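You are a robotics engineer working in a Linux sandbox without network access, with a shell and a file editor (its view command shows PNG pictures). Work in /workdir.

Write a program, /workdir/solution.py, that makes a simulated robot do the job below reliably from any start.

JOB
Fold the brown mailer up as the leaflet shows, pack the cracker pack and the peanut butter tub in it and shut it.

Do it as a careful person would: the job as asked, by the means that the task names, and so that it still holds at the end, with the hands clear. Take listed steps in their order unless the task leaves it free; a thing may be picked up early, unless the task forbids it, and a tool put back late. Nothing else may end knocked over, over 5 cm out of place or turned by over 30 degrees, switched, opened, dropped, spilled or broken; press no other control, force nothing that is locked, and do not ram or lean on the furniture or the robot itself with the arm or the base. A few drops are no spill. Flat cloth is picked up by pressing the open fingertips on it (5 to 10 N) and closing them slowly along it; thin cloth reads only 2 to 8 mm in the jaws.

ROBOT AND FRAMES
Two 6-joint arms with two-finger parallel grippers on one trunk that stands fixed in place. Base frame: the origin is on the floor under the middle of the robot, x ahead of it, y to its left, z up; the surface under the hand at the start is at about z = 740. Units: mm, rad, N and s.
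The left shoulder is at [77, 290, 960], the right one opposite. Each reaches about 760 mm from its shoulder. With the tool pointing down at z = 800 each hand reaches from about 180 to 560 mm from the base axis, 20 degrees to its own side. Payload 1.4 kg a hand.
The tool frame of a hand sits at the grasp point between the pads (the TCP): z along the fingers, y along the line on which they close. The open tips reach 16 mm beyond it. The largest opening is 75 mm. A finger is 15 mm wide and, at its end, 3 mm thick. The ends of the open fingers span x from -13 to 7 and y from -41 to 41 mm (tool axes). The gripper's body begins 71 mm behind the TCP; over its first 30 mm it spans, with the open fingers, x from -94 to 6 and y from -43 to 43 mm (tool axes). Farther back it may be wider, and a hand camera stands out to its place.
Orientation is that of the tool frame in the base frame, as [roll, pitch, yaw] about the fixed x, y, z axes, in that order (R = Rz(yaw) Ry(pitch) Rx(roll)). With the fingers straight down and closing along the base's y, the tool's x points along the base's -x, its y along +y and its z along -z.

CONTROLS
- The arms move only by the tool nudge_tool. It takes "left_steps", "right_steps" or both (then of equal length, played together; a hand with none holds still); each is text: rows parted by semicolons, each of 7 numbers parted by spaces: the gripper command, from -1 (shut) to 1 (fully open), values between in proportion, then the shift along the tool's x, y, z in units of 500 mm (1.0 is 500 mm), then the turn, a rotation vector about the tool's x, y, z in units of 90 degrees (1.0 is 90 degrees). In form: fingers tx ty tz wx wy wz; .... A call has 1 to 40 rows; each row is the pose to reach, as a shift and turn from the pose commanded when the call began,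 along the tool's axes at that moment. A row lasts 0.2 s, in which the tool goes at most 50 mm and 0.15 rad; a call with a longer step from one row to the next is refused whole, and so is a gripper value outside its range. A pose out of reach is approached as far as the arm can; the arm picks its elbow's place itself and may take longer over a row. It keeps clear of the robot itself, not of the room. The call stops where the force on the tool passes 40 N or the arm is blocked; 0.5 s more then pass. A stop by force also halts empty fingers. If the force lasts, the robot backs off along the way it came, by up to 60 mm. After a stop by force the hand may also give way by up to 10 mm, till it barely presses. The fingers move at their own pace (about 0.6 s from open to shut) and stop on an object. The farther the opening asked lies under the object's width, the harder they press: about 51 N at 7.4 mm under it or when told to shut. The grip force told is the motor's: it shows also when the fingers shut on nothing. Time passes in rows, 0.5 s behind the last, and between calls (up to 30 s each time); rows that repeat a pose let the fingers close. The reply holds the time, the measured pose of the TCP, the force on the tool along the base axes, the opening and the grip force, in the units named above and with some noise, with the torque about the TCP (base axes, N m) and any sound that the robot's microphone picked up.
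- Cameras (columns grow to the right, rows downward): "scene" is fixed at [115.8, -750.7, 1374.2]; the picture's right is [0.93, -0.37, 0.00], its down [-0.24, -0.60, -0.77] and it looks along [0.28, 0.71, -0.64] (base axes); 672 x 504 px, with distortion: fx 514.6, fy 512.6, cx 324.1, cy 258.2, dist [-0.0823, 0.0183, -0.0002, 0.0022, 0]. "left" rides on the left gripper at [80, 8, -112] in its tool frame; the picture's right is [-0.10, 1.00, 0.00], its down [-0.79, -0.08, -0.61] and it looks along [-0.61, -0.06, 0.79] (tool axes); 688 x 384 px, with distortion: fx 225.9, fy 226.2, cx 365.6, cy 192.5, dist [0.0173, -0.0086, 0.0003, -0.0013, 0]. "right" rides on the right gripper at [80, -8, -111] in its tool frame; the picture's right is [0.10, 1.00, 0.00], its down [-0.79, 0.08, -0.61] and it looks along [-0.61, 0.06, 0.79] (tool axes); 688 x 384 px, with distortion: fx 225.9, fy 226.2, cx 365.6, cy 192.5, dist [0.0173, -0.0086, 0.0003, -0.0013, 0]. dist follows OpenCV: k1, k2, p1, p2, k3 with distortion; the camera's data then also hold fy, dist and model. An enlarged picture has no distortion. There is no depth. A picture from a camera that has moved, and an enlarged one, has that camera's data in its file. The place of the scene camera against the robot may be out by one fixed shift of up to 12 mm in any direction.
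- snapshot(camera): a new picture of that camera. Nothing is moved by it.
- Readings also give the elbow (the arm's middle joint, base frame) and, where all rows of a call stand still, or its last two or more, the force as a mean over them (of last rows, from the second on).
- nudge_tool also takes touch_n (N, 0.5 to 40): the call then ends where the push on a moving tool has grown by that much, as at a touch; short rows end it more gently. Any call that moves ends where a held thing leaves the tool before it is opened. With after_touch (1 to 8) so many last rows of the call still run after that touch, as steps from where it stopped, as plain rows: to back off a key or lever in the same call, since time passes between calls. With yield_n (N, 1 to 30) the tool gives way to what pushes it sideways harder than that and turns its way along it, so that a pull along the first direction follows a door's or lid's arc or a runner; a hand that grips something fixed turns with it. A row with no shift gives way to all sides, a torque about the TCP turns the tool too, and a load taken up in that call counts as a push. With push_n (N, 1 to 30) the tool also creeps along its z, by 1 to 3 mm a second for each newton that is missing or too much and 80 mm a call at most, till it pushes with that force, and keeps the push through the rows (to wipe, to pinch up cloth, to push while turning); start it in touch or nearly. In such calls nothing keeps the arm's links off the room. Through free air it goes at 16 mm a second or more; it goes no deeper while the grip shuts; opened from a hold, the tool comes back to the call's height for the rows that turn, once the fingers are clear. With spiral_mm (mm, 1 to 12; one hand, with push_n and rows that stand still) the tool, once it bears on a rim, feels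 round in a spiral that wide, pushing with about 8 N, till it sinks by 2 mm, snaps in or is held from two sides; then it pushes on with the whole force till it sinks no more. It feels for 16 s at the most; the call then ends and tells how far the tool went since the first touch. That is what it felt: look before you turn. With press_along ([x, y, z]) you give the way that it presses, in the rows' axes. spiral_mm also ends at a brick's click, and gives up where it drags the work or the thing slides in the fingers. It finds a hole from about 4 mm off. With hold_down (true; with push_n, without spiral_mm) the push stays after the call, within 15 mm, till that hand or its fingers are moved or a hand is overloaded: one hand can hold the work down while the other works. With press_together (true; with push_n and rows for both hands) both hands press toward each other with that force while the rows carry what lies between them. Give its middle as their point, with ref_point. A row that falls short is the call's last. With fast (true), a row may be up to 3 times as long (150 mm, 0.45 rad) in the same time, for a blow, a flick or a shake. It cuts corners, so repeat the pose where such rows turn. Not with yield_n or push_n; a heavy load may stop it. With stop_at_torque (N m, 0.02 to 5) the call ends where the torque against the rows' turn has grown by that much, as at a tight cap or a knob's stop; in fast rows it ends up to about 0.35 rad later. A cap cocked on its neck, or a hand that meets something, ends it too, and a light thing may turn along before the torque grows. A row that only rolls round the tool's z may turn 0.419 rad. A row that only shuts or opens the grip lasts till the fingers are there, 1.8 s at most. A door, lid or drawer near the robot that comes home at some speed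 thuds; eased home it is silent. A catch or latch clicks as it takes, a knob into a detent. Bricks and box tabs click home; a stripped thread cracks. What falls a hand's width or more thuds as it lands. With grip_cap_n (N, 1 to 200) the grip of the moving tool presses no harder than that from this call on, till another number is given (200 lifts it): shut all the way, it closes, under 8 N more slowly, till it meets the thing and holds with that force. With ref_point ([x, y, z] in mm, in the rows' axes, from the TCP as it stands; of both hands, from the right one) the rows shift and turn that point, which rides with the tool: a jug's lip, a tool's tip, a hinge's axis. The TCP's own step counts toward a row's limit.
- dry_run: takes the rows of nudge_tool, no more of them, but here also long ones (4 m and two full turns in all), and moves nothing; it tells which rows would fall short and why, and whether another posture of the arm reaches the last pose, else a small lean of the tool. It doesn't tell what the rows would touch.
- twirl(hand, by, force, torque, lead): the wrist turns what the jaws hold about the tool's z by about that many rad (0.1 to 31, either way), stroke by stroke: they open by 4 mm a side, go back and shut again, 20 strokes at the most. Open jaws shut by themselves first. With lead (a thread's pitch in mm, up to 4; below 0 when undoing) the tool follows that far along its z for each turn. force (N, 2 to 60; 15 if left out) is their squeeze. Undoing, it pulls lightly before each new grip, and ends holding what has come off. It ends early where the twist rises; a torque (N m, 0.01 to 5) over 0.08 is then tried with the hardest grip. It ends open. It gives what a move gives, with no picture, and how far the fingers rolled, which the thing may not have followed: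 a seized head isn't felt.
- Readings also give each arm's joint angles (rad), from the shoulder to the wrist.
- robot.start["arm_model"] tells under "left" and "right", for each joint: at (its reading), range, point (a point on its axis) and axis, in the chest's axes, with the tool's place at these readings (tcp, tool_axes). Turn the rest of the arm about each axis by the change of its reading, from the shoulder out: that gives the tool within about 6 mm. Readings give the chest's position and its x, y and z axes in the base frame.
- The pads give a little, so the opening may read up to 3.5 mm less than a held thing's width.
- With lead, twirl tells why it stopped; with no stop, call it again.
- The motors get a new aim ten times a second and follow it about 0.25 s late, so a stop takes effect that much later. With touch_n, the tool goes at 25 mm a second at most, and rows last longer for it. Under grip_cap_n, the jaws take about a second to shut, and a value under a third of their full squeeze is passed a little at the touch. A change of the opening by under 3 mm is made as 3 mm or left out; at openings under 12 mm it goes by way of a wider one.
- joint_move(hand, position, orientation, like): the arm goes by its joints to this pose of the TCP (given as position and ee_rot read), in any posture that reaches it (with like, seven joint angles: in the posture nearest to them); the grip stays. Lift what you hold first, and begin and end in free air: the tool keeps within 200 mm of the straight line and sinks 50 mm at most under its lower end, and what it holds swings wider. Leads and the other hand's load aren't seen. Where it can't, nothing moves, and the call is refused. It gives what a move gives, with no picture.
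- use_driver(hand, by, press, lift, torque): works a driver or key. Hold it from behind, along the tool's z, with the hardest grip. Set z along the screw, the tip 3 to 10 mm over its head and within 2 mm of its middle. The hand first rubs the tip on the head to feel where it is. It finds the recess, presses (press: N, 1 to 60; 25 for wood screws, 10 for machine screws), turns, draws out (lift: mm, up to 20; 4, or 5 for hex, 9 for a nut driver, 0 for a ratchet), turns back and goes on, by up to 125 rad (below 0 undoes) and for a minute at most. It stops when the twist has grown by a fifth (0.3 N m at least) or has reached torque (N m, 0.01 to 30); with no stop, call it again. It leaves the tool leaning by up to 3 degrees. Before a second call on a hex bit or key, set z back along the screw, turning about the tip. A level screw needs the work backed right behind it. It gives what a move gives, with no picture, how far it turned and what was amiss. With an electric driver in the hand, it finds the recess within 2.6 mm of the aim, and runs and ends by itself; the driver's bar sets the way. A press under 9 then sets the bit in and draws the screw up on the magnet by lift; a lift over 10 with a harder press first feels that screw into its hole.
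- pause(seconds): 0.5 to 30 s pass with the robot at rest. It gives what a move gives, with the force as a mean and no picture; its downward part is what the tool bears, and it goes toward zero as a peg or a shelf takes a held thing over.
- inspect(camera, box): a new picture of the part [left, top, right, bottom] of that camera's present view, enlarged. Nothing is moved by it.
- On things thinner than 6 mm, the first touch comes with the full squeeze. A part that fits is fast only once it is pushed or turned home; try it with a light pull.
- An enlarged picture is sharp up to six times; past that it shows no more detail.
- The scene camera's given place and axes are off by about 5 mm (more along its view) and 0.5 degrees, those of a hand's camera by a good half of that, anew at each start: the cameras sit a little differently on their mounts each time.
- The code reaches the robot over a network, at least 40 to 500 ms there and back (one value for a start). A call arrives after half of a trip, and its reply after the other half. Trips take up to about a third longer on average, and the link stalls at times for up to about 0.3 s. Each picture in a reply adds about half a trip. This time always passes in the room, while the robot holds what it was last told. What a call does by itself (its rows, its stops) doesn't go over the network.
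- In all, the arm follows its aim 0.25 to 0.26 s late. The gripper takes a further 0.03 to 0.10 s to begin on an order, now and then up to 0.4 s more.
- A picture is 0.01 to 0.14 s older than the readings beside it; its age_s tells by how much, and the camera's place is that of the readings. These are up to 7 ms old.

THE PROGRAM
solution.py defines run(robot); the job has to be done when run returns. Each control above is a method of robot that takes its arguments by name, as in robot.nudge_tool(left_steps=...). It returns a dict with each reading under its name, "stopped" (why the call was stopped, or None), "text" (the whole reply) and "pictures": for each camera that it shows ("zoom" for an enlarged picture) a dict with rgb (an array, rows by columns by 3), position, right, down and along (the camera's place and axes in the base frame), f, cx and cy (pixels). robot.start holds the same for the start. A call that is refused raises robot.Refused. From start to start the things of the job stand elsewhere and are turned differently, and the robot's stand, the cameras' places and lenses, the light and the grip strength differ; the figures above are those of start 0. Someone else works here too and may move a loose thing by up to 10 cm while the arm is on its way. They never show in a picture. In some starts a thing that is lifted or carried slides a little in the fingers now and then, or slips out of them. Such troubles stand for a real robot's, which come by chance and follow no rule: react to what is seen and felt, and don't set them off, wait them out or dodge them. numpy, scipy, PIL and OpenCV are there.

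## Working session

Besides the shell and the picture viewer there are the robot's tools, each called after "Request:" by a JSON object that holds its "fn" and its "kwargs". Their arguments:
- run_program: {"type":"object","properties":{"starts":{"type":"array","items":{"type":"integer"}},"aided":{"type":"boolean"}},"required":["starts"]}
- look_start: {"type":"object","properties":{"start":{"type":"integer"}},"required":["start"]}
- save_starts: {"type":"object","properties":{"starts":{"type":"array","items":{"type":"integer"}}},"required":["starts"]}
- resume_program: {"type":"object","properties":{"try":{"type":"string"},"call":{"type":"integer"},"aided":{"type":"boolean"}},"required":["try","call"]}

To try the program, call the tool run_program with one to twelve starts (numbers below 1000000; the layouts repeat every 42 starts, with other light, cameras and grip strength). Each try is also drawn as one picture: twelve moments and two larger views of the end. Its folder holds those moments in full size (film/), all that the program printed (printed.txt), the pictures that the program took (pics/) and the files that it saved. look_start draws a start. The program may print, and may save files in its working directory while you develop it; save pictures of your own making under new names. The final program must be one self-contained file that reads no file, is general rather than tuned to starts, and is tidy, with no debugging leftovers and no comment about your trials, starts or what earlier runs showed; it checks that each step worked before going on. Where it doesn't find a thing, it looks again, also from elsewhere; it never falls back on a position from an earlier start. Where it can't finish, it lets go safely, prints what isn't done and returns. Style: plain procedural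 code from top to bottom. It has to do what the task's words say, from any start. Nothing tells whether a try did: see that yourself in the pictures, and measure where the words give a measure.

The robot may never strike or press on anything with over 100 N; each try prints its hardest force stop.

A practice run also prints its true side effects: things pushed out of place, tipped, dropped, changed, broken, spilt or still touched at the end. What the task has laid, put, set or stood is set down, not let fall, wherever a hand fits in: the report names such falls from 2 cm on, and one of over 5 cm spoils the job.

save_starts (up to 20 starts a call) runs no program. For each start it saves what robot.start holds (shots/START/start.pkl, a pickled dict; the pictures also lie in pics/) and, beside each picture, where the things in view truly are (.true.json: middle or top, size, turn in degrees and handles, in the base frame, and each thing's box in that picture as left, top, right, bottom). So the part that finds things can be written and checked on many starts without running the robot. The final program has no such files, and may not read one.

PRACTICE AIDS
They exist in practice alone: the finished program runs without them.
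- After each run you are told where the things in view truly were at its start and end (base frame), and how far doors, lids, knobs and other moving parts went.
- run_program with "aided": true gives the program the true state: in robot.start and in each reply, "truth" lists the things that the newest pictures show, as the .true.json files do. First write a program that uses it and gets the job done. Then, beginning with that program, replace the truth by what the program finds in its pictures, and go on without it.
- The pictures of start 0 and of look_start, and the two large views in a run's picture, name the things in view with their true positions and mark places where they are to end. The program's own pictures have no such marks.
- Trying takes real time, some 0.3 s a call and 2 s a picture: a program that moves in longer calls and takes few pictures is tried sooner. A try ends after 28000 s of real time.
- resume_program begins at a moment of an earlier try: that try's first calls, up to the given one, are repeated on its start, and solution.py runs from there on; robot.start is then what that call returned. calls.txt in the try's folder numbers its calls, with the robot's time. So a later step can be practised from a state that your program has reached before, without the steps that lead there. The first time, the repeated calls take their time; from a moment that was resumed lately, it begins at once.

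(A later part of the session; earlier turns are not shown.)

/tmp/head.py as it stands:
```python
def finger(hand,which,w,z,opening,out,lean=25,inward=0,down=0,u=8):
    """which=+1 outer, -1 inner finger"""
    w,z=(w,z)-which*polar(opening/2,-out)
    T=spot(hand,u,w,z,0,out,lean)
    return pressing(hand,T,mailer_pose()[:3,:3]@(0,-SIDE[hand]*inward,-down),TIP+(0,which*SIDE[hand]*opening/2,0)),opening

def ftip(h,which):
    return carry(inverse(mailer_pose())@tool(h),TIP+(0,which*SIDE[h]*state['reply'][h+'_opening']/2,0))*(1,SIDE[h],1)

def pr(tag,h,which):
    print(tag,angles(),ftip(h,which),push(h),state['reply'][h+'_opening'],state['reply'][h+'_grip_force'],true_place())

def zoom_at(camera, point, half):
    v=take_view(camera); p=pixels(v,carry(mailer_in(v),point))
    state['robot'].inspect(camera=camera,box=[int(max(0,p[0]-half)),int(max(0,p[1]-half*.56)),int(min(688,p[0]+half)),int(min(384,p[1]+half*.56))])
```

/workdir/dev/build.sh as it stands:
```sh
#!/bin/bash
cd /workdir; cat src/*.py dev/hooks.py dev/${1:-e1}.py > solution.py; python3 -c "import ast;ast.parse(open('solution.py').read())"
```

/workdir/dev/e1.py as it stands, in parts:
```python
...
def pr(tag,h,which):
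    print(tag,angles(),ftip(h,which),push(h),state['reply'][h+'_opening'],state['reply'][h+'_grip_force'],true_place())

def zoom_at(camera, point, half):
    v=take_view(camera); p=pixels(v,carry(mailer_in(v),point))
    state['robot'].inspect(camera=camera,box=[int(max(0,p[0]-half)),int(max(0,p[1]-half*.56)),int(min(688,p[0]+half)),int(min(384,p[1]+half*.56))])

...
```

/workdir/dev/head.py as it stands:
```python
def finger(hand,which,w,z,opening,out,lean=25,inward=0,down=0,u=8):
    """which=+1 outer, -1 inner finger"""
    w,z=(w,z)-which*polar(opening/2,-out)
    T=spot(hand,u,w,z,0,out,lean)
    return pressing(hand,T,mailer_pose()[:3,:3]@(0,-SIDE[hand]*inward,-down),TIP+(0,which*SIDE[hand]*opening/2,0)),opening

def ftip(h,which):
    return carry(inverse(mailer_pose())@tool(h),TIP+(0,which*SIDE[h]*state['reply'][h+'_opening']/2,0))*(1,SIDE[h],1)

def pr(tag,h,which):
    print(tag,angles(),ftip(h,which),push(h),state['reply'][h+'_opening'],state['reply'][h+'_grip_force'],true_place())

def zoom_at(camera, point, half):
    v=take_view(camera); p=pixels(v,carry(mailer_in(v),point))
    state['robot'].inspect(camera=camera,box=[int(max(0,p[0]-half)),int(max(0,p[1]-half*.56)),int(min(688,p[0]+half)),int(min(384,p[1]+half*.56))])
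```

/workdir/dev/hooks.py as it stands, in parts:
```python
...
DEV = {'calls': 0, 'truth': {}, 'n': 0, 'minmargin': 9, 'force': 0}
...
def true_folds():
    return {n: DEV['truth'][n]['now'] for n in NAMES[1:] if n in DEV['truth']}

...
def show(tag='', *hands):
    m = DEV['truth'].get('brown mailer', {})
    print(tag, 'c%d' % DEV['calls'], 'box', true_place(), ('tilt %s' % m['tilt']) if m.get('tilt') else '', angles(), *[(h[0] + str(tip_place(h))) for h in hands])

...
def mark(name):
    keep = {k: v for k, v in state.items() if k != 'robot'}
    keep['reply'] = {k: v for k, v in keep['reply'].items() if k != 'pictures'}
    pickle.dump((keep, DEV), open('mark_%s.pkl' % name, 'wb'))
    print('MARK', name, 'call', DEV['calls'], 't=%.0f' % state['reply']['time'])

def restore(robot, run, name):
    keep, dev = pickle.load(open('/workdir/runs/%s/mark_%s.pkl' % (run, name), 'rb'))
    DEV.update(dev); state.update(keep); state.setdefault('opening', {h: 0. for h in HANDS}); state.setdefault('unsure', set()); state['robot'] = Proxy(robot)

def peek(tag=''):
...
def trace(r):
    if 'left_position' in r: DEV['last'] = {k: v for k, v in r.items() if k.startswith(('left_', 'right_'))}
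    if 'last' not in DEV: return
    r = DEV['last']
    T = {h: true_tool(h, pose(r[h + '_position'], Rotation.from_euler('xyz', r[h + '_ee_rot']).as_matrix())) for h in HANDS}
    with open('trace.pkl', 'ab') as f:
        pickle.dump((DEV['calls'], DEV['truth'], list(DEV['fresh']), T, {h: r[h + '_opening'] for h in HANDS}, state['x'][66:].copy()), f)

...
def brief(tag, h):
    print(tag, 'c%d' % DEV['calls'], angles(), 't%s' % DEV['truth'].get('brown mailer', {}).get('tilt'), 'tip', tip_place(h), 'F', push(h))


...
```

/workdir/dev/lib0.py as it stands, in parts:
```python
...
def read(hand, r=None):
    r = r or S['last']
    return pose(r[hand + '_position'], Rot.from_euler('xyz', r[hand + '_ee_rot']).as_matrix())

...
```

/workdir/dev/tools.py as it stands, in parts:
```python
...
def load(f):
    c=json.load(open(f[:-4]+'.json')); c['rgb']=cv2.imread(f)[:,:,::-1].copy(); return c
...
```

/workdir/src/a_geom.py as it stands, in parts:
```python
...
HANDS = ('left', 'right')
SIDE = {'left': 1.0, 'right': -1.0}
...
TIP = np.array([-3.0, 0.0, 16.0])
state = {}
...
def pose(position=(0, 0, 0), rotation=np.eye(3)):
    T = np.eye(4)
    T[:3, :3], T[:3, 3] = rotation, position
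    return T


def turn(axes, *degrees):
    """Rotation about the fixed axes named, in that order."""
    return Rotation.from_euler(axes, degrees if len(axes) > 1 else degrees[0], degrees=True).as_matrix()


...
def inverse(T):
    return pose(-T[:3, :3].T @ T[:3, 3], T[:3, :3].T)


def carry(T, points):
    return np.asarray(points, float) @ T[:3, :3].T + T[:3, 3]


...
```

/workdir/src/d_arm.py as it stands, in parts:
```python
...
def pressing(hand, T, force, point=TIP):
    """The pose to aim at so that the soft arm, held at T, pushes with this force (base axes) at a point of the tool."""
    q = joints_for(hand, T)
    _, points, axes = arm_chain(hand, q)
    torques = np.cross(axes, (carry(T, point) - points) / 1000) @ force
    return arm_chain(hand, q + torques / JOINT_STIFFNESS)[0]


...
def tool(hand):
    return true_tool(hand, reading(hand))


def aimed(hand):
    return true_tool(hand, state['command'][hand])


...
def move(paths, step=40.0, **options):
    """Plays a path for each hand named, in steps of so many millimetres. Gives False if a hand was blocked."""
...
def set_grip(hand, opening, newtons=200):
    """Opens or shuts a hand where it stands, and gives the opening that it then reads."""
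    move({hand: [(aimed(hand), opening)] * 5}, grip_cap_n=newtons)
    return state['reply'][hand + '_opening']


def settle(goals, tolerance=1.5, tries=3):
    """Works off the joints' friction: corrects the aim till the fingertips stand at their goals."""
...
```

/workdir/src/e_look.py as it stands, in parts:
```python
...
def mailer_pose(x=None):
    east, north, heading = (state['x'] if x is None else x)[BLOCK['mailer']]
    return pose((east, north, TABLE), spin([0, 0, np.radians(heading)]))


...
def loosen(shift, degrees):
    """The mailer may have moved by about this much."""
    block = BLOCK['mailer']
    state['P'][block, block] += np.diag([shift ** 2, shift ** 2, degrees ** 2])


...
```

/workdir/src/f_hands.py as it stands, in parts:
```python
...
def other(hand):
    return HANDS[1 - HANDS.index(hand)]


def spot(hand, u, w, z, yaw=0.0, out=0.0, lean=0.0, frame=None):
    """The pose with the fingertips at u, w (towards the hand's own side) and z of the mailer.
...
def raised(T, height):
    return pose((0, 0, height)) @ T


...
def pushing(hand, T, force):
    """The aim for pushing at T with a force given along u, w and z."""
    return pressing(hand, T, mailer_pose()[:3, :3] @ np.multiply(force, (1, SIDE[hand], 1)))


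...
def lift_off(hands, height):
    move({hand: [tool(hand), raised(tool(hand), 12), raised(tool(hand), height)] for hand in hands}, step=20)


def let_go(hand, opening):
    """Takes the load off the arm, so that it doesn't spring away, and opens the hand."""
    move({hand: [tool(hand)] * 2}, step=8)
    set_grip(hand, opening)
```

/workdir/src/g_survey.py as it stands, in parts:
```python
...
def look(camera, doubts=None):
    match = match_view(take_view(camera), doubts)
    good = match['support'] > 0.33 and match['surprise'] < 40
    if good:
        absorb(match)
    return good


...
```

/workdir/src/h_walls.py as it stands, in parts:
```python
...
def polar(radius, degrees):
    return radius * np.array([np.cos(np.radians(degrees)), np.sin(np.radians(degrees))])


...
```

Request:
{"fn": "resume_program", "kwargs": {"try": "054_start16", "call": 181, "aided": true}}

```text
start 16: the program ran to its end; ended at 349 s after 19 calls; force stops 0; side effects: taster left back ear is still touched; taster lid is still touched; picture: runs/055_start16/film.png
truly, at the start (base frame, mm): brown mailer middle [317.0, -63.0, 741.0], turned -121.0 degrees; cracker pack middle [428.0, -468.0, 749.0], turned 176.0 degrees; brown mailer inside top [321.0, -65.0, 743.0], turned -121.0 degrees; peanut butter tub middle [460.0, 274.0, 752.0], turned -111.0 degrees; brown mailer left front ear middle [302.0, 104.0, 741.0], turned to -0.0 degrees (shut 90.0, open 0.0); brown mailer left outer wall middle [392.0, 60.0, 741.0], turned to 0.0 degrees (shut 90.0, open 0.0); brown mailer left wall top middle [411.0, 92.0, 741.0], turned to 0.0 degrees (shut 90.0, open 0.0); brown mailer left inner wall middle [431.0, 124.0, 741.0], turned to 0.0 degrees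 (shut 90.0, open 0.0); brown mailer front wall middle [231.0, -10.0, 741.0], turned to 0.0 degrees (shut 90.0, open 0.0); brown mailer right outer wall middle [243.0, -185.0, 741.0], turned to 0.0 degrees (shut 90.0, open 0.0); brown mailer right back ear middle [333.0, -230.0, 741.0], turned to 0.0 degrees (shut 90.0, open 0.0); brown mailer left back ear middle [473.0, 1.0, 741.0], turned to 0.0 degrees (shut 90.0, open 0.0); brown mailer right wall top middle [223.0, -217.0, 741.0], turned to 0.0 degrees (shut 90.0, open 0.0); brown mailer right inner wall middle [204.0, -249.0, 741.0], turned to 0.0 degrees (shut 90.0, open 0.0); brown mailer right front ear middle [162.0, -126.0, 741.0], turned to -0.0 degrees (shut 90.0, open 0.0); brown mailer back wall middle [404.0, -115.0, 741.0], turned to -0.0 degrees (shut 90.0, open 0.0)
truly, at the end (base frame, mm): brown mailer middle [364.0, -50.0, 742.0], turned -93.0 degrees; cracker pack middle [428.0, -468.0, 749.0], turned 176.0 degrees; brown mailer inside top [368.0, -50.0, 743.0], turned -93.0 degrees; peanut butter tub middle [460.0, 274.0, 752.0], turned -111.0 degrees; brown mailer left back ear middle [409.0, 52.0, 776.0], turned to 91.8 degrees (shut 90.0, open 0.0); brown mailer left front ear middle [331.0, 56.0, 777.0], turned to 91.9 degrees (shut 90.0, open 0.0); brown mailer right wall top middle [358.0, -155.0, 812.0], turned to 69.5 degrees (shut 90.0, open 0.0); brown mailer left outer wall middle [372.0, 93.0, 742.0], turned to 0.6 degrees (shut 90.0, open 0.0); brown mailer right inner wall middle [358.0, -151.0, 779.0], turned to 109.1 degrees (shut 90.0, open 0.0); brown mailer right front ear middle [319.0, -152.0, 777.0], turned to 89.6 degrees (shut 90.0, open 0.0); brown mailer right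 outer wall middle [358.0, -158.0, 776.0], turned to 89.9 degrees (shut 90.0, open 0.0); brown mailer left wall top middle [375.0, 131.0, 742.0], turned to 0.2 degrees (shut 90.0, open 0.0); brown mailer right back ear middle [397.0, -157.0, 776.0], turned to 89.6 degrees (shut 90.0, open 0.0); brown mailer left lid wing middle [454.0, 68.0, 875.0], turned to -0.8 degrees (shut 90.0, open 0.0); brown mailer right lid wing middle [439.0, -177.0, 875.0], turned to 0.1 degrees (shut 90.0, open 0.0); brown mailer back wall middle [433.0, -54.0, 776.0], turned to 86.5 degrees (shut 90.0, open 0.0)
truly, parts that move: brown mailer left front ear turns from 90 (shut) to 0 (open) degrees: -0 at the start, -0 to 91.9 on the way, 91.9 at the end; brown mailer left outer wall turns from 90 (shut) to 0 (open) degrees: 0 at the start, 0 to 0.6 on the way, 0.6 at the end; brown mailer left wall top turns from 90 (shut) to 0 (open) degrees: 0 at the start, 0 to 0.2 on the way, 0.2 at the end; brown mailer left inner wall turns from 90 (shut) to 0 (open) degrees: 0 at the start, 0 to 0 on the way, -0 at the end; brown mailer front wall turns from 90 (shut) to 0 (open) degrees: 0 at the start, 0 to 0 on the way, 0 at the end; brown mailer right outer wall turns from 90 (shut) to 0 (open) degrees: 0 at the start, 0 to 90.4 on the way, 89.9 at the end; brown mailer right back ear turns from 90 (shut) to 0 (open) degrees: 0 at the start, 0 to 90.7 on the way, 89.6 at the end; brown mailer left back ear turns from 90 (shut) to 0 (open) degrees: 0 at the start, 0 to 92 on the way, 91.8 at the end
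  look 172 right ok sup 0.71 surp 5 est-true [-2.3  3.8  0.8] 
MARK stood call 172 t=331
3 F~86 B=86 L~-6 lfe=92 lbe=92 rfe=90 rbe=90 ro=90 rt=69 ri=109 [ -2.8 102.5  76.1] [ 1.5 -0.5 -7.1] 0.0 42.3 [364. -50.  -3.]
8 F~86 B=86 L~-6 lfe=92 lbe=92 rfe=90 rbe=90 ro=90 rt=70 ri=109 [ -3.4 103.1  75.8] [  1.2  -0.4 -11.3] 0.0 42.5 [364. -50.  -3.]
14 F~86 B=86 L~-6 lfe=92 lbe=92 rfe=90 rbe=90 ro=90 rt=70 ri=109 [ -4.5 102.2  74.6] [  1.   -0.2 -16.8] 0.0 42.5 [364. -50.  -3.]
20 F~86 B=86 L~-6 lfe=92 lbe=92 rfe=90 rbe=90 ro=90 rt=70 ri=109 [ -5.5 103.4  74. ] [  0.8  -0.2 -22.4] 0.0 42.1 [364. -50.  -3.]
28 F~86 B=86 L~-6 lfe=92 lbe=92 rfe=90 rbe=90 ro=90 rt=70 ri=109 [-10.4 104.9  69.1] [ -0.2   0.2 -27.8] 0.0 42.6 [364. -50.  -3.]
off F~86 B=86 L~-6 lfe=92 lbe=92 rfe=90 rbe=90 ro=90 rt=70 ri=109 [ -9.6 106.6  97. ] [-0.2 -0.3  0.4] 0.0 42.2 [364. -50.  -3.]
MARK pressed call 188 t=348
PEEK  c189 box [364. -50.  -3.]  F~86 B=86 L~-6 lfe=92 lbe=92 rfe=90 rbe=90 ro=90 rt=70 ri=109
```

```bash
cd /workdir; ls runs/055_start16/pics; python3 - <<'E'
from PIL import Image
import glob
fs=sorted(glob.glob('/workdir/runs/055_start16/pics/*.png'))
print(fs)
ims=[Image.open(f).convert('RGB') for f in fs]
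W=688*2; im=Image.new('RGB',(W,384*2))
for k,i in enumerate(ims[1:5]): im.paste(i.resize((688,384)),((k%2)*688,(k//2)*384))
im.save('/tmp/a.png')
E
```

```text
226_zoom.json
226_zoom.png
228_right.json
228_right.png
230_right.json
230_right.png
231_zoom.json
231_zoom.png
244_right.json
244_right.png
245_zoom.json
245_zoom.png
246_zoom.json
246_zoom.png
['/workdir/runs/055_start16/pics/226_zoom.png', '/workdir/runs/055_start16/pics/228_right.png', '/workdir/runs/055_start16/pics/230_right.png', '/workdir/runs/055_start16/pics/231_zoom.png', '/workdir/runs/055_start16/pics/244_right.png', '/workdir/runs/055_start16/pics/245_zoom.png', '/workdir/runs/055_start16/pics/246_zoom.png']
```

View /tmp/a.png

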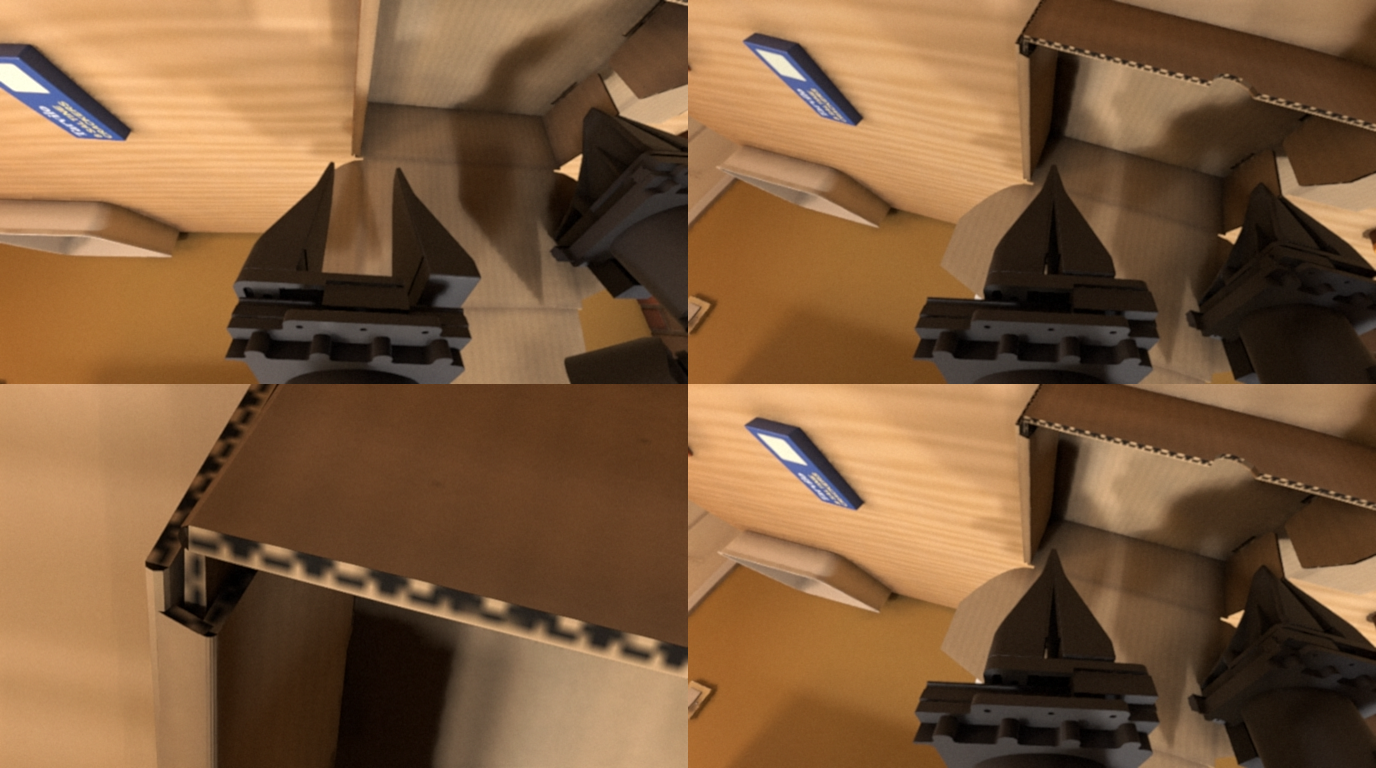

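```bash
cd /workdir
cat >> dev/head.py <<'E'

def tab(h):
    f=true_folds(); a,b,c=np.radians(np.cumsum([f[h+' outer'],f[h+' top'],f[h+' inner']]))
    return 'A%.1f B%.1f C%.1f tab w %.2f z %.2f'%(f[h+' outer'],f[h+' top'],f[h+' inner'],108.3+69*np.cos(a)+6.8*np.cos(b)+69.9*np.cos(c),1.5+69*np.sin(a)+6.8*np.sin(b)+69.9*np.sin(c)-1.5*abs(np.cos(c)))
E
cat dev/head.py - > dev/e1.py <<'E'

def run(robot):
    restore(robot,'055_start16','pressed')
    h='right'
    G=spot(h,10,104,12,0,0,20)
    move({h:(raised(G,85),30)},step=15); move({h:G},step=10); settle({h:G}); pr('astride',h,0); print(tab(h))
    for n in (5,8,12,20,35,200):
        print(n,set_grip(h,0,n),tab(h),state['reply'][h+'_grip_force'])
    for f in (10,20):
        move({h:pushing(h,tool(h),(0,0,-f))},step=4); pr(f,h,0); print(tab(h))
    let_go(h,30); print(tab(h))
    lift_off([h],90)
    move({h:(spot(h,-10,40,75,0,-30,10),0)},step=15)
    zoom_at(h,(35,-100,3),60)
    peek()
E
dev/build.sh
```

```text
(no output)
```

Request:
{"fn": "resume_program", "kwargs": {"try": "055_start16", "call": 188, "aided": true}}

```text
start 16: the program ran to its end; ended at 368 s after 21 calls; force stops 1, the hardest at 46 N; side effects: taster left back ear is still touched; taster lid is still touched; picture: runs/056_start16/film.png
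truly, at the start (base frame, mm): brown mailer middle [317.0, -63.0, 741.0], turned -121.0 degrees; cracker pack middle [428.0, -468.0, 749.0], turned 176.0 degrees; brown mailer inside top [321.0, -65.0, 743.0], turned -121.0 degrees; peanut butter tub middle [460.0, 274.0, 752.0], turned -111.0 degrees; brown mailer left front ear middle [302.0, 104.0, 741.0], turned to -0.0 degrees (shut 90.0, open 0.0); brown mailer left outer wall middle [392.0, 60.0, 741.0], turned to 0.0 degrees (shut 90.0, open 0.0); brown mailer left wall top middle [411.0, 92.0, 741.0], turned to 0.0 degrees (shut 90.0, open 0.0); brown mailer left inner wall middle [431.0, 124.0, 741.0], turned to 0.0 degrees (shut 90.0, open 0.0); brown mailer front wall middle [231.0, -10.0, 741.0], turned to 0.0 degrees (shut 90.0, open 0.0); brown mailer right outer wall middle [243.0, -185.0, 741.0], turned to 0.0 degrees (shut 90.0, open 0.0); brown mailer right back ear middle [333.0, -230.0, 741.0], turned to 0.0 degrees (shut 90.0, open 0.0); brown mailer left back ear middle [473.0, 1.0, 741.0], turned to 0.0 degrees (shut 90.0, open 0.0); brown mailer right wall top middle [223.0, -217.0, 741.0], turned to 0.0 degrees (shut 90.0, open 0.0); brown mailer right inner wall middle [204.0, -249.0, 741.0], turned to 0.0 degrees (shut 90.0, open 0.0); brown mailer right front ear middle [162.0, -126.0, 741.0], turned to -0.0 degrees (shut 90.0, open 0.0); brown mailer back wall middle [404.0, -115.0, 741.0], turned to -0.0 degrees (shut 90.0, open 0.0)
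truly, at the end (base frame, mm): brown mailer middle [368.0, -51.0, 746.0], turned -92.0 degrees; cracker pack middle [428.0, -468.0, 749.0], turned 176.0 degrees; brown mailer inside top [372.0, -51.0, 747.0], turned -92.0 degrees; peanut butter tub middle [460.0, 274.0, 752.0], turned -111.0 degrees; brown mailer left back ear middle [409.0, 53.0, 776.0], turned to 90.6 degrees (shut 90.0, open 0.0); brown mailer left front ear middle [332.0, 55.0, 777.0], turned to 91.9 degrees (shut 90.0, open 0.0); brown mailer left outer wall middle [372.0, 92.0, 742.0], turned to 2.7 degrees (shut 90.0, open 0.0); brown mailer right inner wall middle [365.0, -165.0, 819.0], turned to 63.3 degrees (shut 90.0, open 0.0); brown mailer left wall top middle [373.0, 129.0, 742.0], turned to 0.2 degrees (shut 90.0, open 0.0); brown mailer right lid wing middle [449.0, -171.0, 884.0], turned to -1.4 degrees (shut 90.0, open 0.0); brown mailer right back ear middle [403.0, -156.0, 785.0], turned to 88.8 degrees (shut 90.0, open 0.0); brown mailer lid middle [452.0, -49.0, 878.0], turned to -8.5 degrees (shut 90.0, open 0.0); brown mailer right front ear middle [326.0, -155.0, 785.0], turned to 87.6 degrees (shut 90.0, open 0.0); brown mailer right wall top middle [364.0, -199.0, 809.0], turned to 52.0 degrees (shut 90.0, open 0.0); brown mailer left lid wing middle [456.0, 74.0, 874.0], turned to -0.8 degrees (shut 90.0, open 0.0); brown mailer right outer wall middle [364.0, -180.0, 778.0], turned to 51.6 degrees (shut 90.0, open 0.0)
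truly, parts that move: brown mailer left front ear turns from 90 (shut) to 0 (open) degrees: -0 at the start, -0 to 91.9 on the way, 91.9 at the end; brown mailer left outer wall turns from 90 (shut) to 0 (open) degrees: 0 at the start, 0 to 2.7 on the way, 2.7 at the end; brown mailer left wall top turns from 90 (shut) to 0 (open) degrees: 0 at the start, 0 to 0.2 on the way, 0.2 at the end; brown mailer left inner wall turns from 90 (shut) to 0 (open) degrees: 0 at the start, 0 to 0 on the way, -0 at the end; brown mailer front wall turns from 90 (shut) to 0 (open) degrees: 0 at the start, 0 to 85.9 on the way, 85.9 at the end; brown mailer right outer wall turns from 90 (shut) to 0 (open) degrees: 0 at the start, 0 to 90.4 on the way, 51.6 at the end; brown mailer right back ear turns from 90 (shut) to 0 (open) degrees: 0 at the start, 0 to 90.7 on the way, 88.8 at the end; brown mailer left back ear turns from 90 (shut) to 0 (open) degrees: 0 at the start, 0 to 92 on the way, 90.6 at the end
  STOP call 190 stopped in row 8 (right hand): the force on the tool passed its limit at 46 N (the readings are from after the stop); the commanded pose is now the me
astride F~86 B=87 L~-6 lfe=92 lbe=91 rfe=91 rbe=91 ro=90 rt=69 ri=110 rw=-2 [ 18.5 119.8  70.9] [  2.1  -7.  -15.5] 29.3 0.0 [367. -52.  -2.]
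A90.4 B68.9 C109.8 tab w 100.36 z 2.99
5 0.0 A90.4 B68.8 C109.8 tab w 100.24 z 3.00 2.0
8 0.0 A90.4 B68.8 C109.8 tab w 100.24 z 3.00 1.8
12 0.0 A90.4 B68.8 C109.8 tab w 100.24 z 3.00 1.9
20 0.0 A90.4 B68.8 C109.7 tab w 100.12 z 3.00 2.0
35 0.0 A90.4 B68.8 C109.7 tab w 100.12 z 3.00 2.1
200 0.0 A90.4 B68.9 C109.7 tab w 100.24 z 2.99 1.8
10 F~86 B=87 L~-6 lfe=92 lbe=91 rfe=91 rbe=91 ro=90 rt=69 ri=110 rw=-2 [ 19.4 108.1  73.5] [ -0.1  -0.4 -10.1] 0.0 1.6 [368. -51.  -2.]
A90.4 B68.9 C109.6 tab w 100.12 z 2.99
20 F~86 B=87 L~-6 lfe=92 lbe=91 rfe=90 rbe=91 ro=90 rt=69 ri=110 rw=-2 [ 14.9 110.6  68. ] [ -0.6   0.1 -18.7] 0.0 1.5 [368. -51.  -2.]
A90.4 B68.9 C109.5 tab w 99.99 z 2.99
A75.7 B52.0 C63.9 tab w 52.71 z 58.22
  REACH call 206 ['right hand out of reach, approached as far as the arm can: row 8 (row 8: the arm would meet the other arm; short by 16.0 mm and 0.105 rad)']
PEEK  c209 box [368. -51.  -2.] tilt 2 F~86 B~87 L=-8 lfe=92 lbe=91 lo=3 rfe=88 rbe=89 ro=52 rt=52 ri=63
```

```bash
cd /workdir; python3 - <<'E'
import pickle,numpy as np,glob
for run,lo in (('053',166),('054',170)):
    f=open(glob.glob('runs/%s*/trace.pkl'%run)[0],'rb')
    while True:
        try: x=pickle.load(f)
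        except EOFError: break
        if x[0]<lo: continue
        t=x[1]; A,B,C=[t['right '+n]['now'] for n in ('outer','top','inner')]
        a,b,c=np.radians(np.cumsum([A,B,C]))
        print(run,x[0],A,B,C,'w %.2f z %.2f'%(108.3+69*np.cos(a)+6.8*np.cos(b)+69.9*np.cos(c),1.5+69*np.sin(a)+6.8*np.sin(b)+69.9*np.sin(c)-1.5*abs(np.cos(c))),x[4]['right'],t['right front ear']['now'],t['right back ear']['now'],t['right inner'].get('handles'))
E
python3 dev/draw.py 056 189,190 fr 1.5 "(0,-100,60)"
```

```text
053 166 89.9 98.6 26.1 w 44.16 z 28.57 51.7 89.6 90.6 [[362.0, -102.0, 775.0]]
053 167 89.9 98.5 45.0 w 60.02 z 12.50 41.8 89.6 90.2 [[361.0, -116.0, 761.0]]
053 168 89.9 98.6 57.6 w 73.38 z 4.98 30.0 89.6 90.1 [[361.0, -127.0, 754.0]]
053 169 90.0 92.0 70.8 w 80.83 z 3.05 23.2 89.6 89.6 [[360.0, -134.0, 753.0]]
053 170 90.4 72.9 98.7 w 91.58 z 3.02 15.2 90.6 90.7 [[360.0, -143.0, 753.0]]
053 171 90.0 68.9 111.1 w 101.96 z 3.05 8.7 89.6 89.6 [[360.0, -152.0, 753.0]]
053 172 90.0 69.1 111.0 w 102.07 z 3.02 8.7 89.6 89.6 [[360.0, -152.0, 753.0]]
053 173 88.6 70.2 90.7 w 79.17 z 6.94 39.5 89.4 89.4 [[361.0, -132.0, 756.0]]
053 174 51.8 54.6 60.3 w 81.03 z 76.87 39.5 88.1 88.5 [[361.0, -140.0, 816.0]]
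053 175 51.8 54.6 60.3 w 81.03 z 76.87 39.5 88.1 88.5 [[361.0, -140.0, 816.0]]
054 171 89.8 72.3 100.7 w 93.31 z 3.05 14.4 90.3 90.6 [[360.0, -145.0, 753.0]]
054 172 89.5 72.5 100.9 w 93.80 z 3.05 14.4 89.5 89.5 [[360.0, -145.0, 753.0]]
054 173 89.5 72.4 101.2 w 94.04 z 3.04 14.1 89.5 89.5 [[360.0, -145.0, 753.0]]
054 174 89.5 72.2 101.5 w 94.17 z 3.05 14.1 89.5 89.5 [[360.0, -145.0, 753.0]]
054 175 89.5 72.1 101.7 w 94.29 z 3.05 14.1 89.5 89.5 [[360.0, -145.0, 753.0]]
054 176 89.5 71.9 102.0 w 94.42 z 3.06 14.1 89.5 89.5 [[360.0, -146.0, 753.0]]
054 177 89.5 71.8 102.3 w 94.67 z 3.05 14.1 89.5 89.5 [[360.0, -146.0, 753.0]]
054 178 89.9 69.2 109.7 w 100.60 z 3.01 9.9 89.6 89.6 [[358.0, -150.0, 753.0]]
054 179 89.9 69.2 109.8 w 100.73 z 3.01 39.5 89.6 89.6 [[358.0, -150.0, 753.0]]
054 180 89.9 69.2 109.7 w 100.60 z 3.01 39.5 89.6 89.6 [[358.0, -150.0, 753.0]]
054 181 89.9 69.2 109.7 w 100.60 z 3.01 39.5 89.6 89.6 [[358.0, -150.0, 753.0]]
```

View /tmp/a.png

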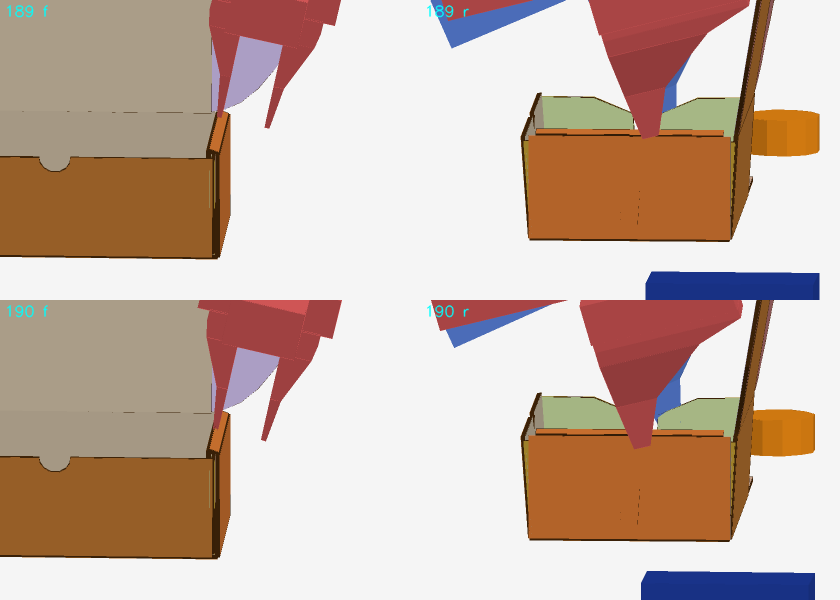

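```bash
cd /workdir; python3 - <<'E'
s=open('dev/hooks.py').read()
s=s.replace("    DEV.update(dev); state.update(keep);","    if abs(robot.start['time']-keep['reply']['time'])>3: print('!!! RESUMED AT',robot.start['time'],'MARK AT',keep['reply']['time'])\n    DEV.update(dev); state.update(keep);")
open('dev/hooks.py','w').write(s)
E
cat dev/head.py - > dev/e1.py <<'E'

def run(robot):
    restore(robot,'053_start16','in')
    h='right'
    move({h:[tool(h)]*2},step=8,grip_cap_n=20); print(tab(h))
    for n in (20,10,5):
        print(n,set_grip(h,0,n),tab(h),state['reply'][h+'_grip_force'])
    T=tool(h)
    for f in (8,14,20):
        move({h:pushing(h,T,(0,0,-f))},step=4); pr(f,h,0); print(tab(h))
    let_go(h,30); print(tab(h))
    lift_off([h],65)
    mark('sunk')
    top=spot(h,0,102,73,0,0,20)
    move({h:(raised(top,25),0)},step=15,grip_cap_n=200); settle({h:raised(top,8)})
    for f in (3,8,14,20):
        move({h:pushing(h,top,(0,0,-f))},step=4); pr(f,h,0); print(tab(h))
    lift_off([h],60); print(tab(h))
    mark('pressed')
    peek()
E
dev/build.sh
```

```text
(no output)
```

Request:
{"fn": "resume_program", "kwargs": {"try": "053_start16", "call": 170, "aided": true}}

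```text
start 16: the program ran to its end; ended at 342 s after 20 calls; force stops 0; side effects: taster left back ear is still touched; taster lid is still touched; picture: runs/057_start16/film.png
truly, at the start (base frame, mm): brown mailer middle [317.0, -63.0, 741.0], turned -121.0 degrees; cracker pack middle [428.0, -468.0, 749.0], turned 176.0 degrees; brown mailer inside top [321.0, -65.0, 743.0], turned -121.0 degrees; peanut butter tub middle [460.0, 274.0, 752.0], turned -111.0 degrees; brown mailer left front ear middle [302.0, 104.0, 741.0], turned to -0.0 degrees (shut 90.0, open 0.0); brown mailer left outer wall middle [392.0, 60.0, 741.0], turned to 0.0 degrees (shut 90.0, open 0.0); brown mailer left wall top middle [411.0, 92.0, 741.0], turned to 0.0 degrees (shut 90.0, open 0.0); brown mailer left inner wall middle [431.0, 124.0, 741.0], turned to 0.0 degrees (shut 90.0, open 0.0); brown mailer front wall middle [231.0, -10.0, 741.0], turned to 0.0 degrees (shut 90.0, open 0.0); brown mailer right outer wall middle [243.0, -185.0, 741.0], turned to 0.0 degrees (shut 90.0, open 0.0); brown mailer right back ear middle [333.0, -230.0, 741.0], turned to 0.0 degrees (shut 90.0, open 0.0); brown mailer left back ear middle [473.0, 1.0, 741.0], turned to 0.0 degrees (shut 90.0, open 0.0); brown mailer right wall top middle [223.0, -217.0, 741.0], turned to 0.0 degrees (shut 90.0, open 0.0); brown mailer right inner wall middle [204.0, -249.0, 741.0], turned to 0.0 degrees (shut 90.0, open 0.0); brown mailer right front ear middle [162.0, -126.0, 741.0], turned to -0.0 degrees (shut 90.0, open 0.0); brown mailer back wall middle [404.0, -115.0, 741.0], turned to -0.0 degrees (shut 90.0, open 0.0)
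truly, at the end (base frame, mm): brown mailer middle [365.0, -50.0, 742.0], turned -93.0 degrees; cracker pack middle [428.0, -468.0, 749.0], turned 176.0 degrees; brown mailer inside top [369.0, -50.0, 743.0], turned -93.0 degrees; peanut butter tub middle [460.0, 274.0, 752.0], turned -111.0 degrees; brown mailer left back ear middle [409.0, 52.0, 776.0], turned to 91.5 degrees (shut 90.0, open 0.0); brown mailer left front ear middle [333.0, 56.0, 776.0], turned to 91.9 degrees (shut 90.0, open 0.0); brown mailer left outer wall middle [372.0, 93.0, 742.0], turned to 0.6 degrees (shut 90.0, open 0.0); brown mailer right wall top middle [359.0, -155.0, 811.0], turned to 81.7 degrees (shut 90.0, open 0.0); brown mailer right lid wing middle [440.0, -177.0, 875.0], turned to 0.1 degrees (shut 90.0, open 0.0); brown mailer left wall top middle [374.0, 131.0, 742.0], turned to 0.2 degrees (shut 90.0, open 0.0); brown mailer left lid wing middle [454.0, 68.0, 875.0], turned to -0.8 degrees (shut 90.0, open 0.0); brown mailer right inner wall middle [360.0, -151.0, 778.0], turned to 97.7 degrees (shut 90.0, open 0.0); brown mailer right outer wall middle [359.0, -158.0, 776.0], turned to 89.6 degrees (shut 90.0, open 0.0); brown mailer right front ear middle [322.0, -153.0, 776.0], turned to 89.6 degrees (shut 90.0, open 0.0); brown mailer back wall middle [433.0, -54.0, 776.0], turned to 86.7 degrees (shut 90.0, open 0.0); brown mailer right back ear middle [398.0, -157.0, 776.0], turned to 89.6 degrees (shut 90.0, open 0.0)
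truly, parts that move: brown mailer left front ear turns from 90 (shut) to 0 (open) degrees: -0 at the start, -0 to 91.9 on the way, 91.9 at the end; brown mailer left outer wall turns from 90 (shut) to 0 (open) degrees: 0 at the start, 0 to 0.6 on the way, 0.6 at the end; brown mailer left wall top turns from 90 (shut) to 0 (open) degrees: 0 at the start, 0 to 0.2 on the way, 0.2 at the end; brown mailer left inner wall turns from 90 (shut) to 0 (open) degrees: 0 at the start, 0 to 0 on the way, -0 at the end; brown mailer front wall turns from 90 (shut) to 0 (open) degrees: 0 at the start, 0 to 0 on the way, 0 at the end; brown mailer right outer wall turns from 90 (shut) to 0 (open) degrees: 0 at the start, 0 to 90.4 on the way, 89.6 at the end; brown mailer right back ear turns from 90 (shut) to 0 (open) degrees: 0 at the start, 0 to 90.7 on the way, 89.6 at the end; brown mailer left back ear turns from 90 (shut) to 0 (open) degrees: 0 at the start, 0 to 91.6 on the way, 91.5 at the end
A89.9 B72.2 C100.8 tab w 93.31 z 3.04
20 9.1 A89.9 B70.6 C109.4 tab w 101.89 z 2.87 16.1
10 9.1 A89.9 B70.7 C109.4 tab w 102.01 z 2.86 11.1
5 9.1 A89.9 B70.7 C109.4 tab w 102.01 z 2.86 6.3
8 F~86 B=86 L~-6 lfe=92 lbe=92 rfe=90 rbe=90 ro=90 rt=76 ri=105 [  9.9 101.4  27.2] [-0.7  0.1 -6.3] 9.1 6.3 [365. -50.  -3.]
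A89.8 B75.6 C104.6 tab w 101.96 z 2.31
  SOUND call 176 heard: click, click
14 F~86 B=86 L~-6 lfe=92 lbe=92 rfe=90 rbe=90 ro=90 rt=80 ri=100 [  7.6 102.7  23.2] [ -1.3   0.1 -10.8] 9.5 7.0 [365. -50.  -3.]
A89.7 B80.2 C100.1 tab w 101.97 z 1.79
20 F~86 B=86 L~-6 lfe=92 lbe=92 rfe=90 rbe=90 ro=90 rt=80 ri=100 [  4.1 102.3  17.1] [ -3.4   1.  -11. ] 9.5 6.8 [365. -50.  -3.]
A89.7 B80.3 C100.0 tab w 101.96 z 1.78
A89.7 B80.3 C99.0 tab w 100.74 z 1.76
MARK sunk call 180 t=330
3 F~86 B=86 L~-6 lfe=92 lbe=92 rfe=90 rbe=90 ro=90 rt=80 ri=99 [ -3.9 102.4  74.6] [ 1.4 -0.3 -6.3] 0.0 42.3 [365. -50.  -3.]
A89.7 B80.3 C99.0 tab w 100.74 z 1.76
8 F~86 B=86 L~-6 lfe=92 lbe=92 rfe=90 rbe=90 ro=90 rt=80 ri=99 [ -4.4 102.6  74.1] [ 0.9 -0.2 -9.8] 0.0 42.2 [365. -50.  -3.]
A89.7 B80.3 C99.0 tab w 100.74 z 1.76
14 F~86 B=87 L~-6 lfe=92 lbe=92 rfe=90 rbe=90 ro=90 rt=80 ri=99 [ -5.2 102.7  73.3] [  0.8  -0.1 -15.8] 0.0 41.9 [365. -50.  -3.]
A89.7 B80.3 C99.0 tab w 100.74 z 1.76
20 F~86 B=87 L~-6 lfe=92 lbe=92 rfe=90 rbe=90 ro=90 rt=81 ri=98 [ -6.5 103.9  72.4] [  0.3  -0.1 -20.6] 0.0 42.6 [365. -50.  -3.]
A90.0 B81.1 C98.2 tab w 100.73 z 1.64
A89.6 B81.7 C97.7 tab w 100.84 z 1.61
MARK pressed call 189 t=342
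PEEK  c190 box [365. -50.  -3.]  F~86 B=87 L~-6 lfe=92 lbe=92 rfe=90 rbe=90 ro=90 rt=82 ri=98
```

```bash
cd /workdir
cat > src/i_roll.py <<'E'

# ---------------------------------------------------------------- rolling the side walls

OUTER, INNER = 1, -1


def finger_at(hand, which, w, z, opening, out, inward=0, down=0):
    """The aim and opening that put the outer or the inner fingertip at w and z, pushing inwards and down."""
    w, z = (w, z) - which * polar(opening / 2, -out)
    force = mailer_pose()[:3, :3] @ (0, -SIDE[hand] * inward, -down)
    return pressing(hand, spot(hand, 8, w, z, 0, out, 25), force, TIP + (0, which * SIDE[hand] * opening / 2, 0)), opening


def finger_place(hand, which):
    tip = TIP + (0, which * SIDE[hand] * state['reply'][hand + '_opening'] / 2, 0)
    return carry(inverse(mailer_pose()) @ tool(hand), tip) * (1, SIDE[hand], 1)


def raise_side(hand):
    """The other hand tips the tray, so that a finger gets under the side's edge and can raise it."""
    keeper = other(hand)
    level, edge = aimed(keeper), mailer_pose() @ pose((0, SIDE[keeper] * 108, 0))
    move({keeper: edge @ pose(rotation=turn('x', 5 * SIDE[hand])) @ inverse(edge) @ level}, step=5)
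    move({hand: [finger_at(hand, OUTER, 280, 90, 75, 40), finger_at(hand, OUTER, 275, 22, 75, 40)]}, step=25)
    move({hand: [finger_at(hand, OUTER, 268, 5, 75, 40), finger_at(hand, OUTER, 234, 5, 75, 40)]}, step=8)
    move({keeper: level, hand: finger_at(hand, OUTER, 234, 18, 75, 40)}, step=5)
    move({hand: [finger_at(hand, OUTER, *polar(radius, degrees) + (108.3, 1.5), 75, out, 3 * np.sin(np.radians(degrees)))
                 for radius, degrees, out in ((127, 22, 40), (124, 45, 40), (114, 65, 35), (100, 80, 27), (90, 89, 20))]}, step=8)


def break_top_crease(hand):
    """Pushes just above the narrow top strip, which a push on the far edge would leave straight."""
    move({hand: raised(aimed(hand), 90 - finger_place(hand, OUTER)[2])}, step=5)
    move({hand: [finger_at(hand, OUTER, w, z, 75, 20, inward, down)
                 for w, z, inward, down in ((105, 88, 6, 6), (101, 86, 8, 12), (96, 83, 7, 14), (92, 77, 4, 15))]}, step=5)
    brief('broken', hand)
    move({hand: [finger_at(hand, OUTER, w, z, 75, out)
                 for w, z, out in ((92, 76, 20), (105, 90, 20), (150, 90, 30), (175, 110, 30), (180, 160, 30))]}, step=12)


def roll_inner_wall(hand):
    """Takes the inner wall over the ears and down with the inner finger, while the outer one meets the outer wall."""
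    move({hand: [finger_at(hand, INNER, 200, 160, 40, 35), finger_at(hand, INNER, 190, 100, 40, 35)]}, step=20)
    move({hand: [finger_at(hand, INNER, *place, down=2) for place in (
        (150, 100, 60, 35), (110, 108, 70, 35), (75, 100, 70, 35), (60, 76, 66, 25), (58, 58, 60, 15), (64, 42, 52, 5),
        (74, 30, 42, 0), (84, 24, 30, 0), (92, 21, 20, 0), (98, 20, 13, 0))]}, step=7)


def clicks():
    return state['reply']['text'].count('click')


def seat_tabs(hand):
    """Squeezes the double wall till the tabs stand over their slots, then slides the eased grip down."""
    move({hand: [tool(hand)] * 2}, step=8, grip_cap_n=20)
    heard = 0
    for newtons in (22, 5):
        set_grip(hand, 0, newtons)
        heard += clicks(); print(tab(hand), state['reply'][hand + '_opening'])
    move({hand: [pushing(hand, tool(hand), (0, 0, -16))] * 3}, step=4); print(tab(hand))
    return heard + clicks()


def hold_side_wall(hand):
    grasp = spot(hand, 8, 105, 28, lean=22)
    move({hand: [(raised(grasp, 90), 45), raised(grasp, 60)]})
    move({hand: grasp}, step=15)
    set_grip(hand, 0)
    move({hand: pushing(hand, tool(hand), (0, 0, -15))}, step=6)
E
cat dev/head.py - > dev/e1.py <<'E'

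def run(robot):
    restore(robot,'057_start16','pressed')
    state['folds'].update({'right outer':90,'right top':81,'right inner':98,'back':86,'front':86,'lid':-6}); loosen(3,3)
    look('right')
    hold_side_wall('right'); brief('held','right')
    let_go('left',30); brief('free','left')
    move({'left':[raised(tool('left'),50),spot('left',-10,190,130,0,20,20)]},step=20); show()
    loosen(2,2); look('left',{'back':4,'lid':5})
    mark('second')
    h='left'
    raise_side(h); pr('up',h,1)
    break_top_crease(h); pr('rel',h,1)
    roll_inner_wall(h); pr('in',h,-1); print(tab(h))
    print('clicks',seat_tabs(h))
    let_go(h,35); let_go('right',35); lift_off(HANDS,75); print(tab(h))
    move({k:spot(k,-20,150,140,20,20,15) for k in HANDS})
    state['folds'].update({'left outer':90,'left top':81,'left inner':98}); loosen(3,3)
    for k in HANDS: look(k,{'back':4,'lid':5,'front':4})
    mark('tray')
    peek()
E
dev/build.sh
```

```text
(no output)
```

Request:
{"fn": "resume_program", "kwargs": {"try": "057_start16", "call": 189, "aided": true}}

```text
start 16: the program ran to its end; ended at 409 s after 32 calls; force stops 0; side effects: taster left side is still touched; taster left inner is still touched; picture: runs/058_start16/film.png
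truly, at the start (base frame, mm): brown mailer middle [317.0, -63.0, 741.0], turned -121.0 degrees; cracker pack middle [428.0, -468.0, 749.0], turned 176.0 degrees; brown mailer inside top [321.0, -65.0, 743.0], turned -121.0 degrees; peanut butter tub middle [460.0, 274.0, 752.0], turned -111.0 degrees; brown mailer left front ear middle [302.0, 104.0, 741.0], turned to -0.0 degrees (shut 90.0, open 0.0); brown mailer left outer wall middle [392.0, 60.0, 741.0], turned to 0.0 degrees (shut 90.0, open 0.0); brown mailer left wall top middle [411.0, 92.0, 741.0], turned to 0.0 degrees (shut 90.0, open 0.0); brown mailer left inner wall middle [431.0, 124.0, 741.0], turned to 0.0 degrees (shut 90.0, open 0.0); brown mailer front wall middle [231.0, -10.0, 741.0], turned to 0.0 degrees (shut 90.0, open 0.0); brown mailer right outer wall middle [243.0, -185.0, 741.0], turned to 0.0 degrees (shut 90.0, open 0.0); brown mailer right back ear middle [333.0, -230.0, 741.0], turned to 0.0 degrees (shut 90.0, open 0.0); brown mailer left back ear middle [473.0, 1.0, 741.0], turned to 0.0 degrees (shut 90.0, open 0.0); brown mailer right wall top middle [223.0, -217.0, 741.0], turned to 0.0 degrees (shut 90.0, open 0.0); brown mailer right inner wall middle [204.0, -249.0, 741.0], turned to 0.0 degrees (shut 90.0, open 0.0); brown mailer right front ear middle [162.0, -126.0, 741.0], turned to -0.0 degrees (shut 90.0, open 0.0); brown mailer back wall middle [404.0, -115.0, 741.0], turned to -0.0 degrees (shut 90.0, open 0.0)
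truly, at the end (base frame, mm): brown mailer middle [336.0, 7.0, 778.0], turned -98.0 degrees; cracker pack middle [428.0, -468.0, 749.0], turned 176.0 degrees; brown mailer inside top [340.0, 6.0, 779.0], turned -98.0 degrees; peanut butter tub middle [460.0, 274.0, 752.0], turned -111.0 degrees; brown mailer left wall top middle [350.0, 111.0, 885.0], turned to 58.3 degrees (shut 90.0, open 0.0); brown mailer left inner wall middle [346.0, 76.0, 877.0], turned to 53.7 degrees (shut 90.0, open 0.0); brown mailer left outer wall middle [350.0, 111.0, 848.0], turned to 65.5 degrees (shut 90.0, open 0.0); brown mailer left front ear middle [311.0, 99.0, 845.0], turned to 89.0 degrees (shut 90.0, open 0.0); brown mailer left back ear middle [386.0, 89.0, 846.0], turned to 87.7 degrees (shut 90.0, open 0.0); brown mailer right lid wing middle [389.0, -163.0, 863.0], turned to 0.1 degrees (shut 90.0, open 0.0); brown mailer left lid wing middle [422.0, 66.0, 946.0], turned to -0.8 degrees (shut 90.0, open 0.0); brown mailer right wall top middle [318.0, -114.0, 808.0], turned to 82.1 degrees (shut 90.0, open 0.0); brown mailer front wall middle [267.0, 5.0, 810.0], turned to 88.4 degrees (shut 90.0, open 0.0); brown mailer right back ear middle [358.0, -108.0, 775.0], turned to 89.6 degrees (shut 90.0, open 0.0); brown mailer back wall middle [402.0, -14.0, 810.0], turned to 86.4 degrees (shut 90.0, open 0.0); brown mailer right outer wall middle [320.0, -106.0, 774.0], turned to 89.6 degrees (shut 90.0, open 0.0)
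truly, parts that move: brown mailer left front ear turns from 90 (shut) to 0 (open) degrees: -0 at the start, -0 to 91.9 on the way, 89 at the end; brown mailer left outer wall turns from 90 (shut) to 0 (open) degrees: 0 at the start, 0 to 90.4 on the way, 65.5 at the end; brown mailer left wall top turns from 90 (shut) to 0 (open) degrees: 0 at the start, 0 to 98.9 on the way, 58.3 at the end; brown mailer left inner wall turns from 90 (shut) to 0 (open) degrees: 0 at the start, 0 to 89.2 on the way, 53.7 at the end; brown mailer front wall turns from 90 (shut) to 0 (open) degrees: 0 at the start, 0 to 88.4 on the way, 88.4 at the end; brown mailer right outer wall turns from 90 (shut) to 0 (open) degrees: 0 at the start, 0 to 90.4 on the way, 89.6 at the end; brown mailer right back ear turns from 90 (shut) to 0 (open) degrees: 0 at the start, 0 to 90.7 on the way, 89.6 at the end; brown mailer left back ear turns from 90 (shut) to 0 (open) degrees: 0 at the start, 0 to 91.7 on the way, 87.7 at the end
  look 190 right ok sup 0.71 surp 4 est-true [-3.3  3.6  1.5] 
held c194 F~86 B=87 L~-6 lfe=92 lbe=92 rfe=90 rbe=90 ro=90 rt=82 ri=98 t0 tip [  5.9 104.9  27.2] F [ -0.2   0.  -14.7]
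free c196 F~86 B=86 L~-6 lfe=92 lbe=92 rfe=90 rbe=90 ro=90 rt=82 ri=98 t0 tip [ 23.5 104.5  39.9] F [-0.3  0.   0.1]
 c197 box [365. -50.  -3.]  F=88 B=86 L~-6 lfe=92 lbe~92 rfe=90 rbe=90 ro=90 rt=82 ri=98
  look 198 left ok sup 0.67 surp 0 est-true [-3.1  3.8  1.6] B=88(86) L=-4(-6)
MARK second call 198 t=356
up F~88 B~86 L=-2 lfe=92 lbe=92 lo=90 lt=12 li=9 rfe=90 rbe=90 ro=90 rt=82 ri=98 [ 11.7 101.  100.6] [ 0.6 -2.6 -2. ] 74.9 0.0 [365. -50.  -3.]
broken c205 F=88 B=86 L~-2 lfe=92 lbe=91 lo=90 lt=99 li=20 rfe=90 rbe=90 ro=90 rt=82 ri=98 t0 tip [-9.4 46.1 76.5] F [-1.2  0.2 -6.1]
rel F=88 B=86 L=-2 lfe~92 lbe~91 lo~90 lt=53 li=6 rfe=90 rbe=90 ro=90 rt=82 ri=98 [  7.3 180.3 156.6] [-0.6  0.8  1.3] 74.9 0.0 [365. -51.  -3.]
in F=88 B=86 L~-2 lfe=90 lbe=90 lo=90 lt=82 li=84 rfe=90 rbe=90 ro=90 rt=82 ri=98 [ 9.5 90.6 31. ] [ 3.3 -1.  -9.4] 19.0 42.2 [365. -51.  -3.]
A90.4 B82.5 C83.7 tab w 84.87 z 2.99
A90.2 B78.8 C89.2 tab w 87.09 z 3.07 17.9
A90.0 B79.1 C89.1 tab w 87.33 z 3.06 17.9
A89.1 B80.6 C88.1 tab w 87.92 z 3.07
clicks 0
A87.4 B73.6 C70.9 tab w 61.87 z 16.71
MARK tray call 220 t=408
PEEK  c221 box [336.   7.  -8.] tilt 20 F=88 B=86 L~-2 lfe=89 lbe=88 lo=66 lt=58 li=54 rfe~90 rbe=90 ro=90 rt=82 ri~97
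```

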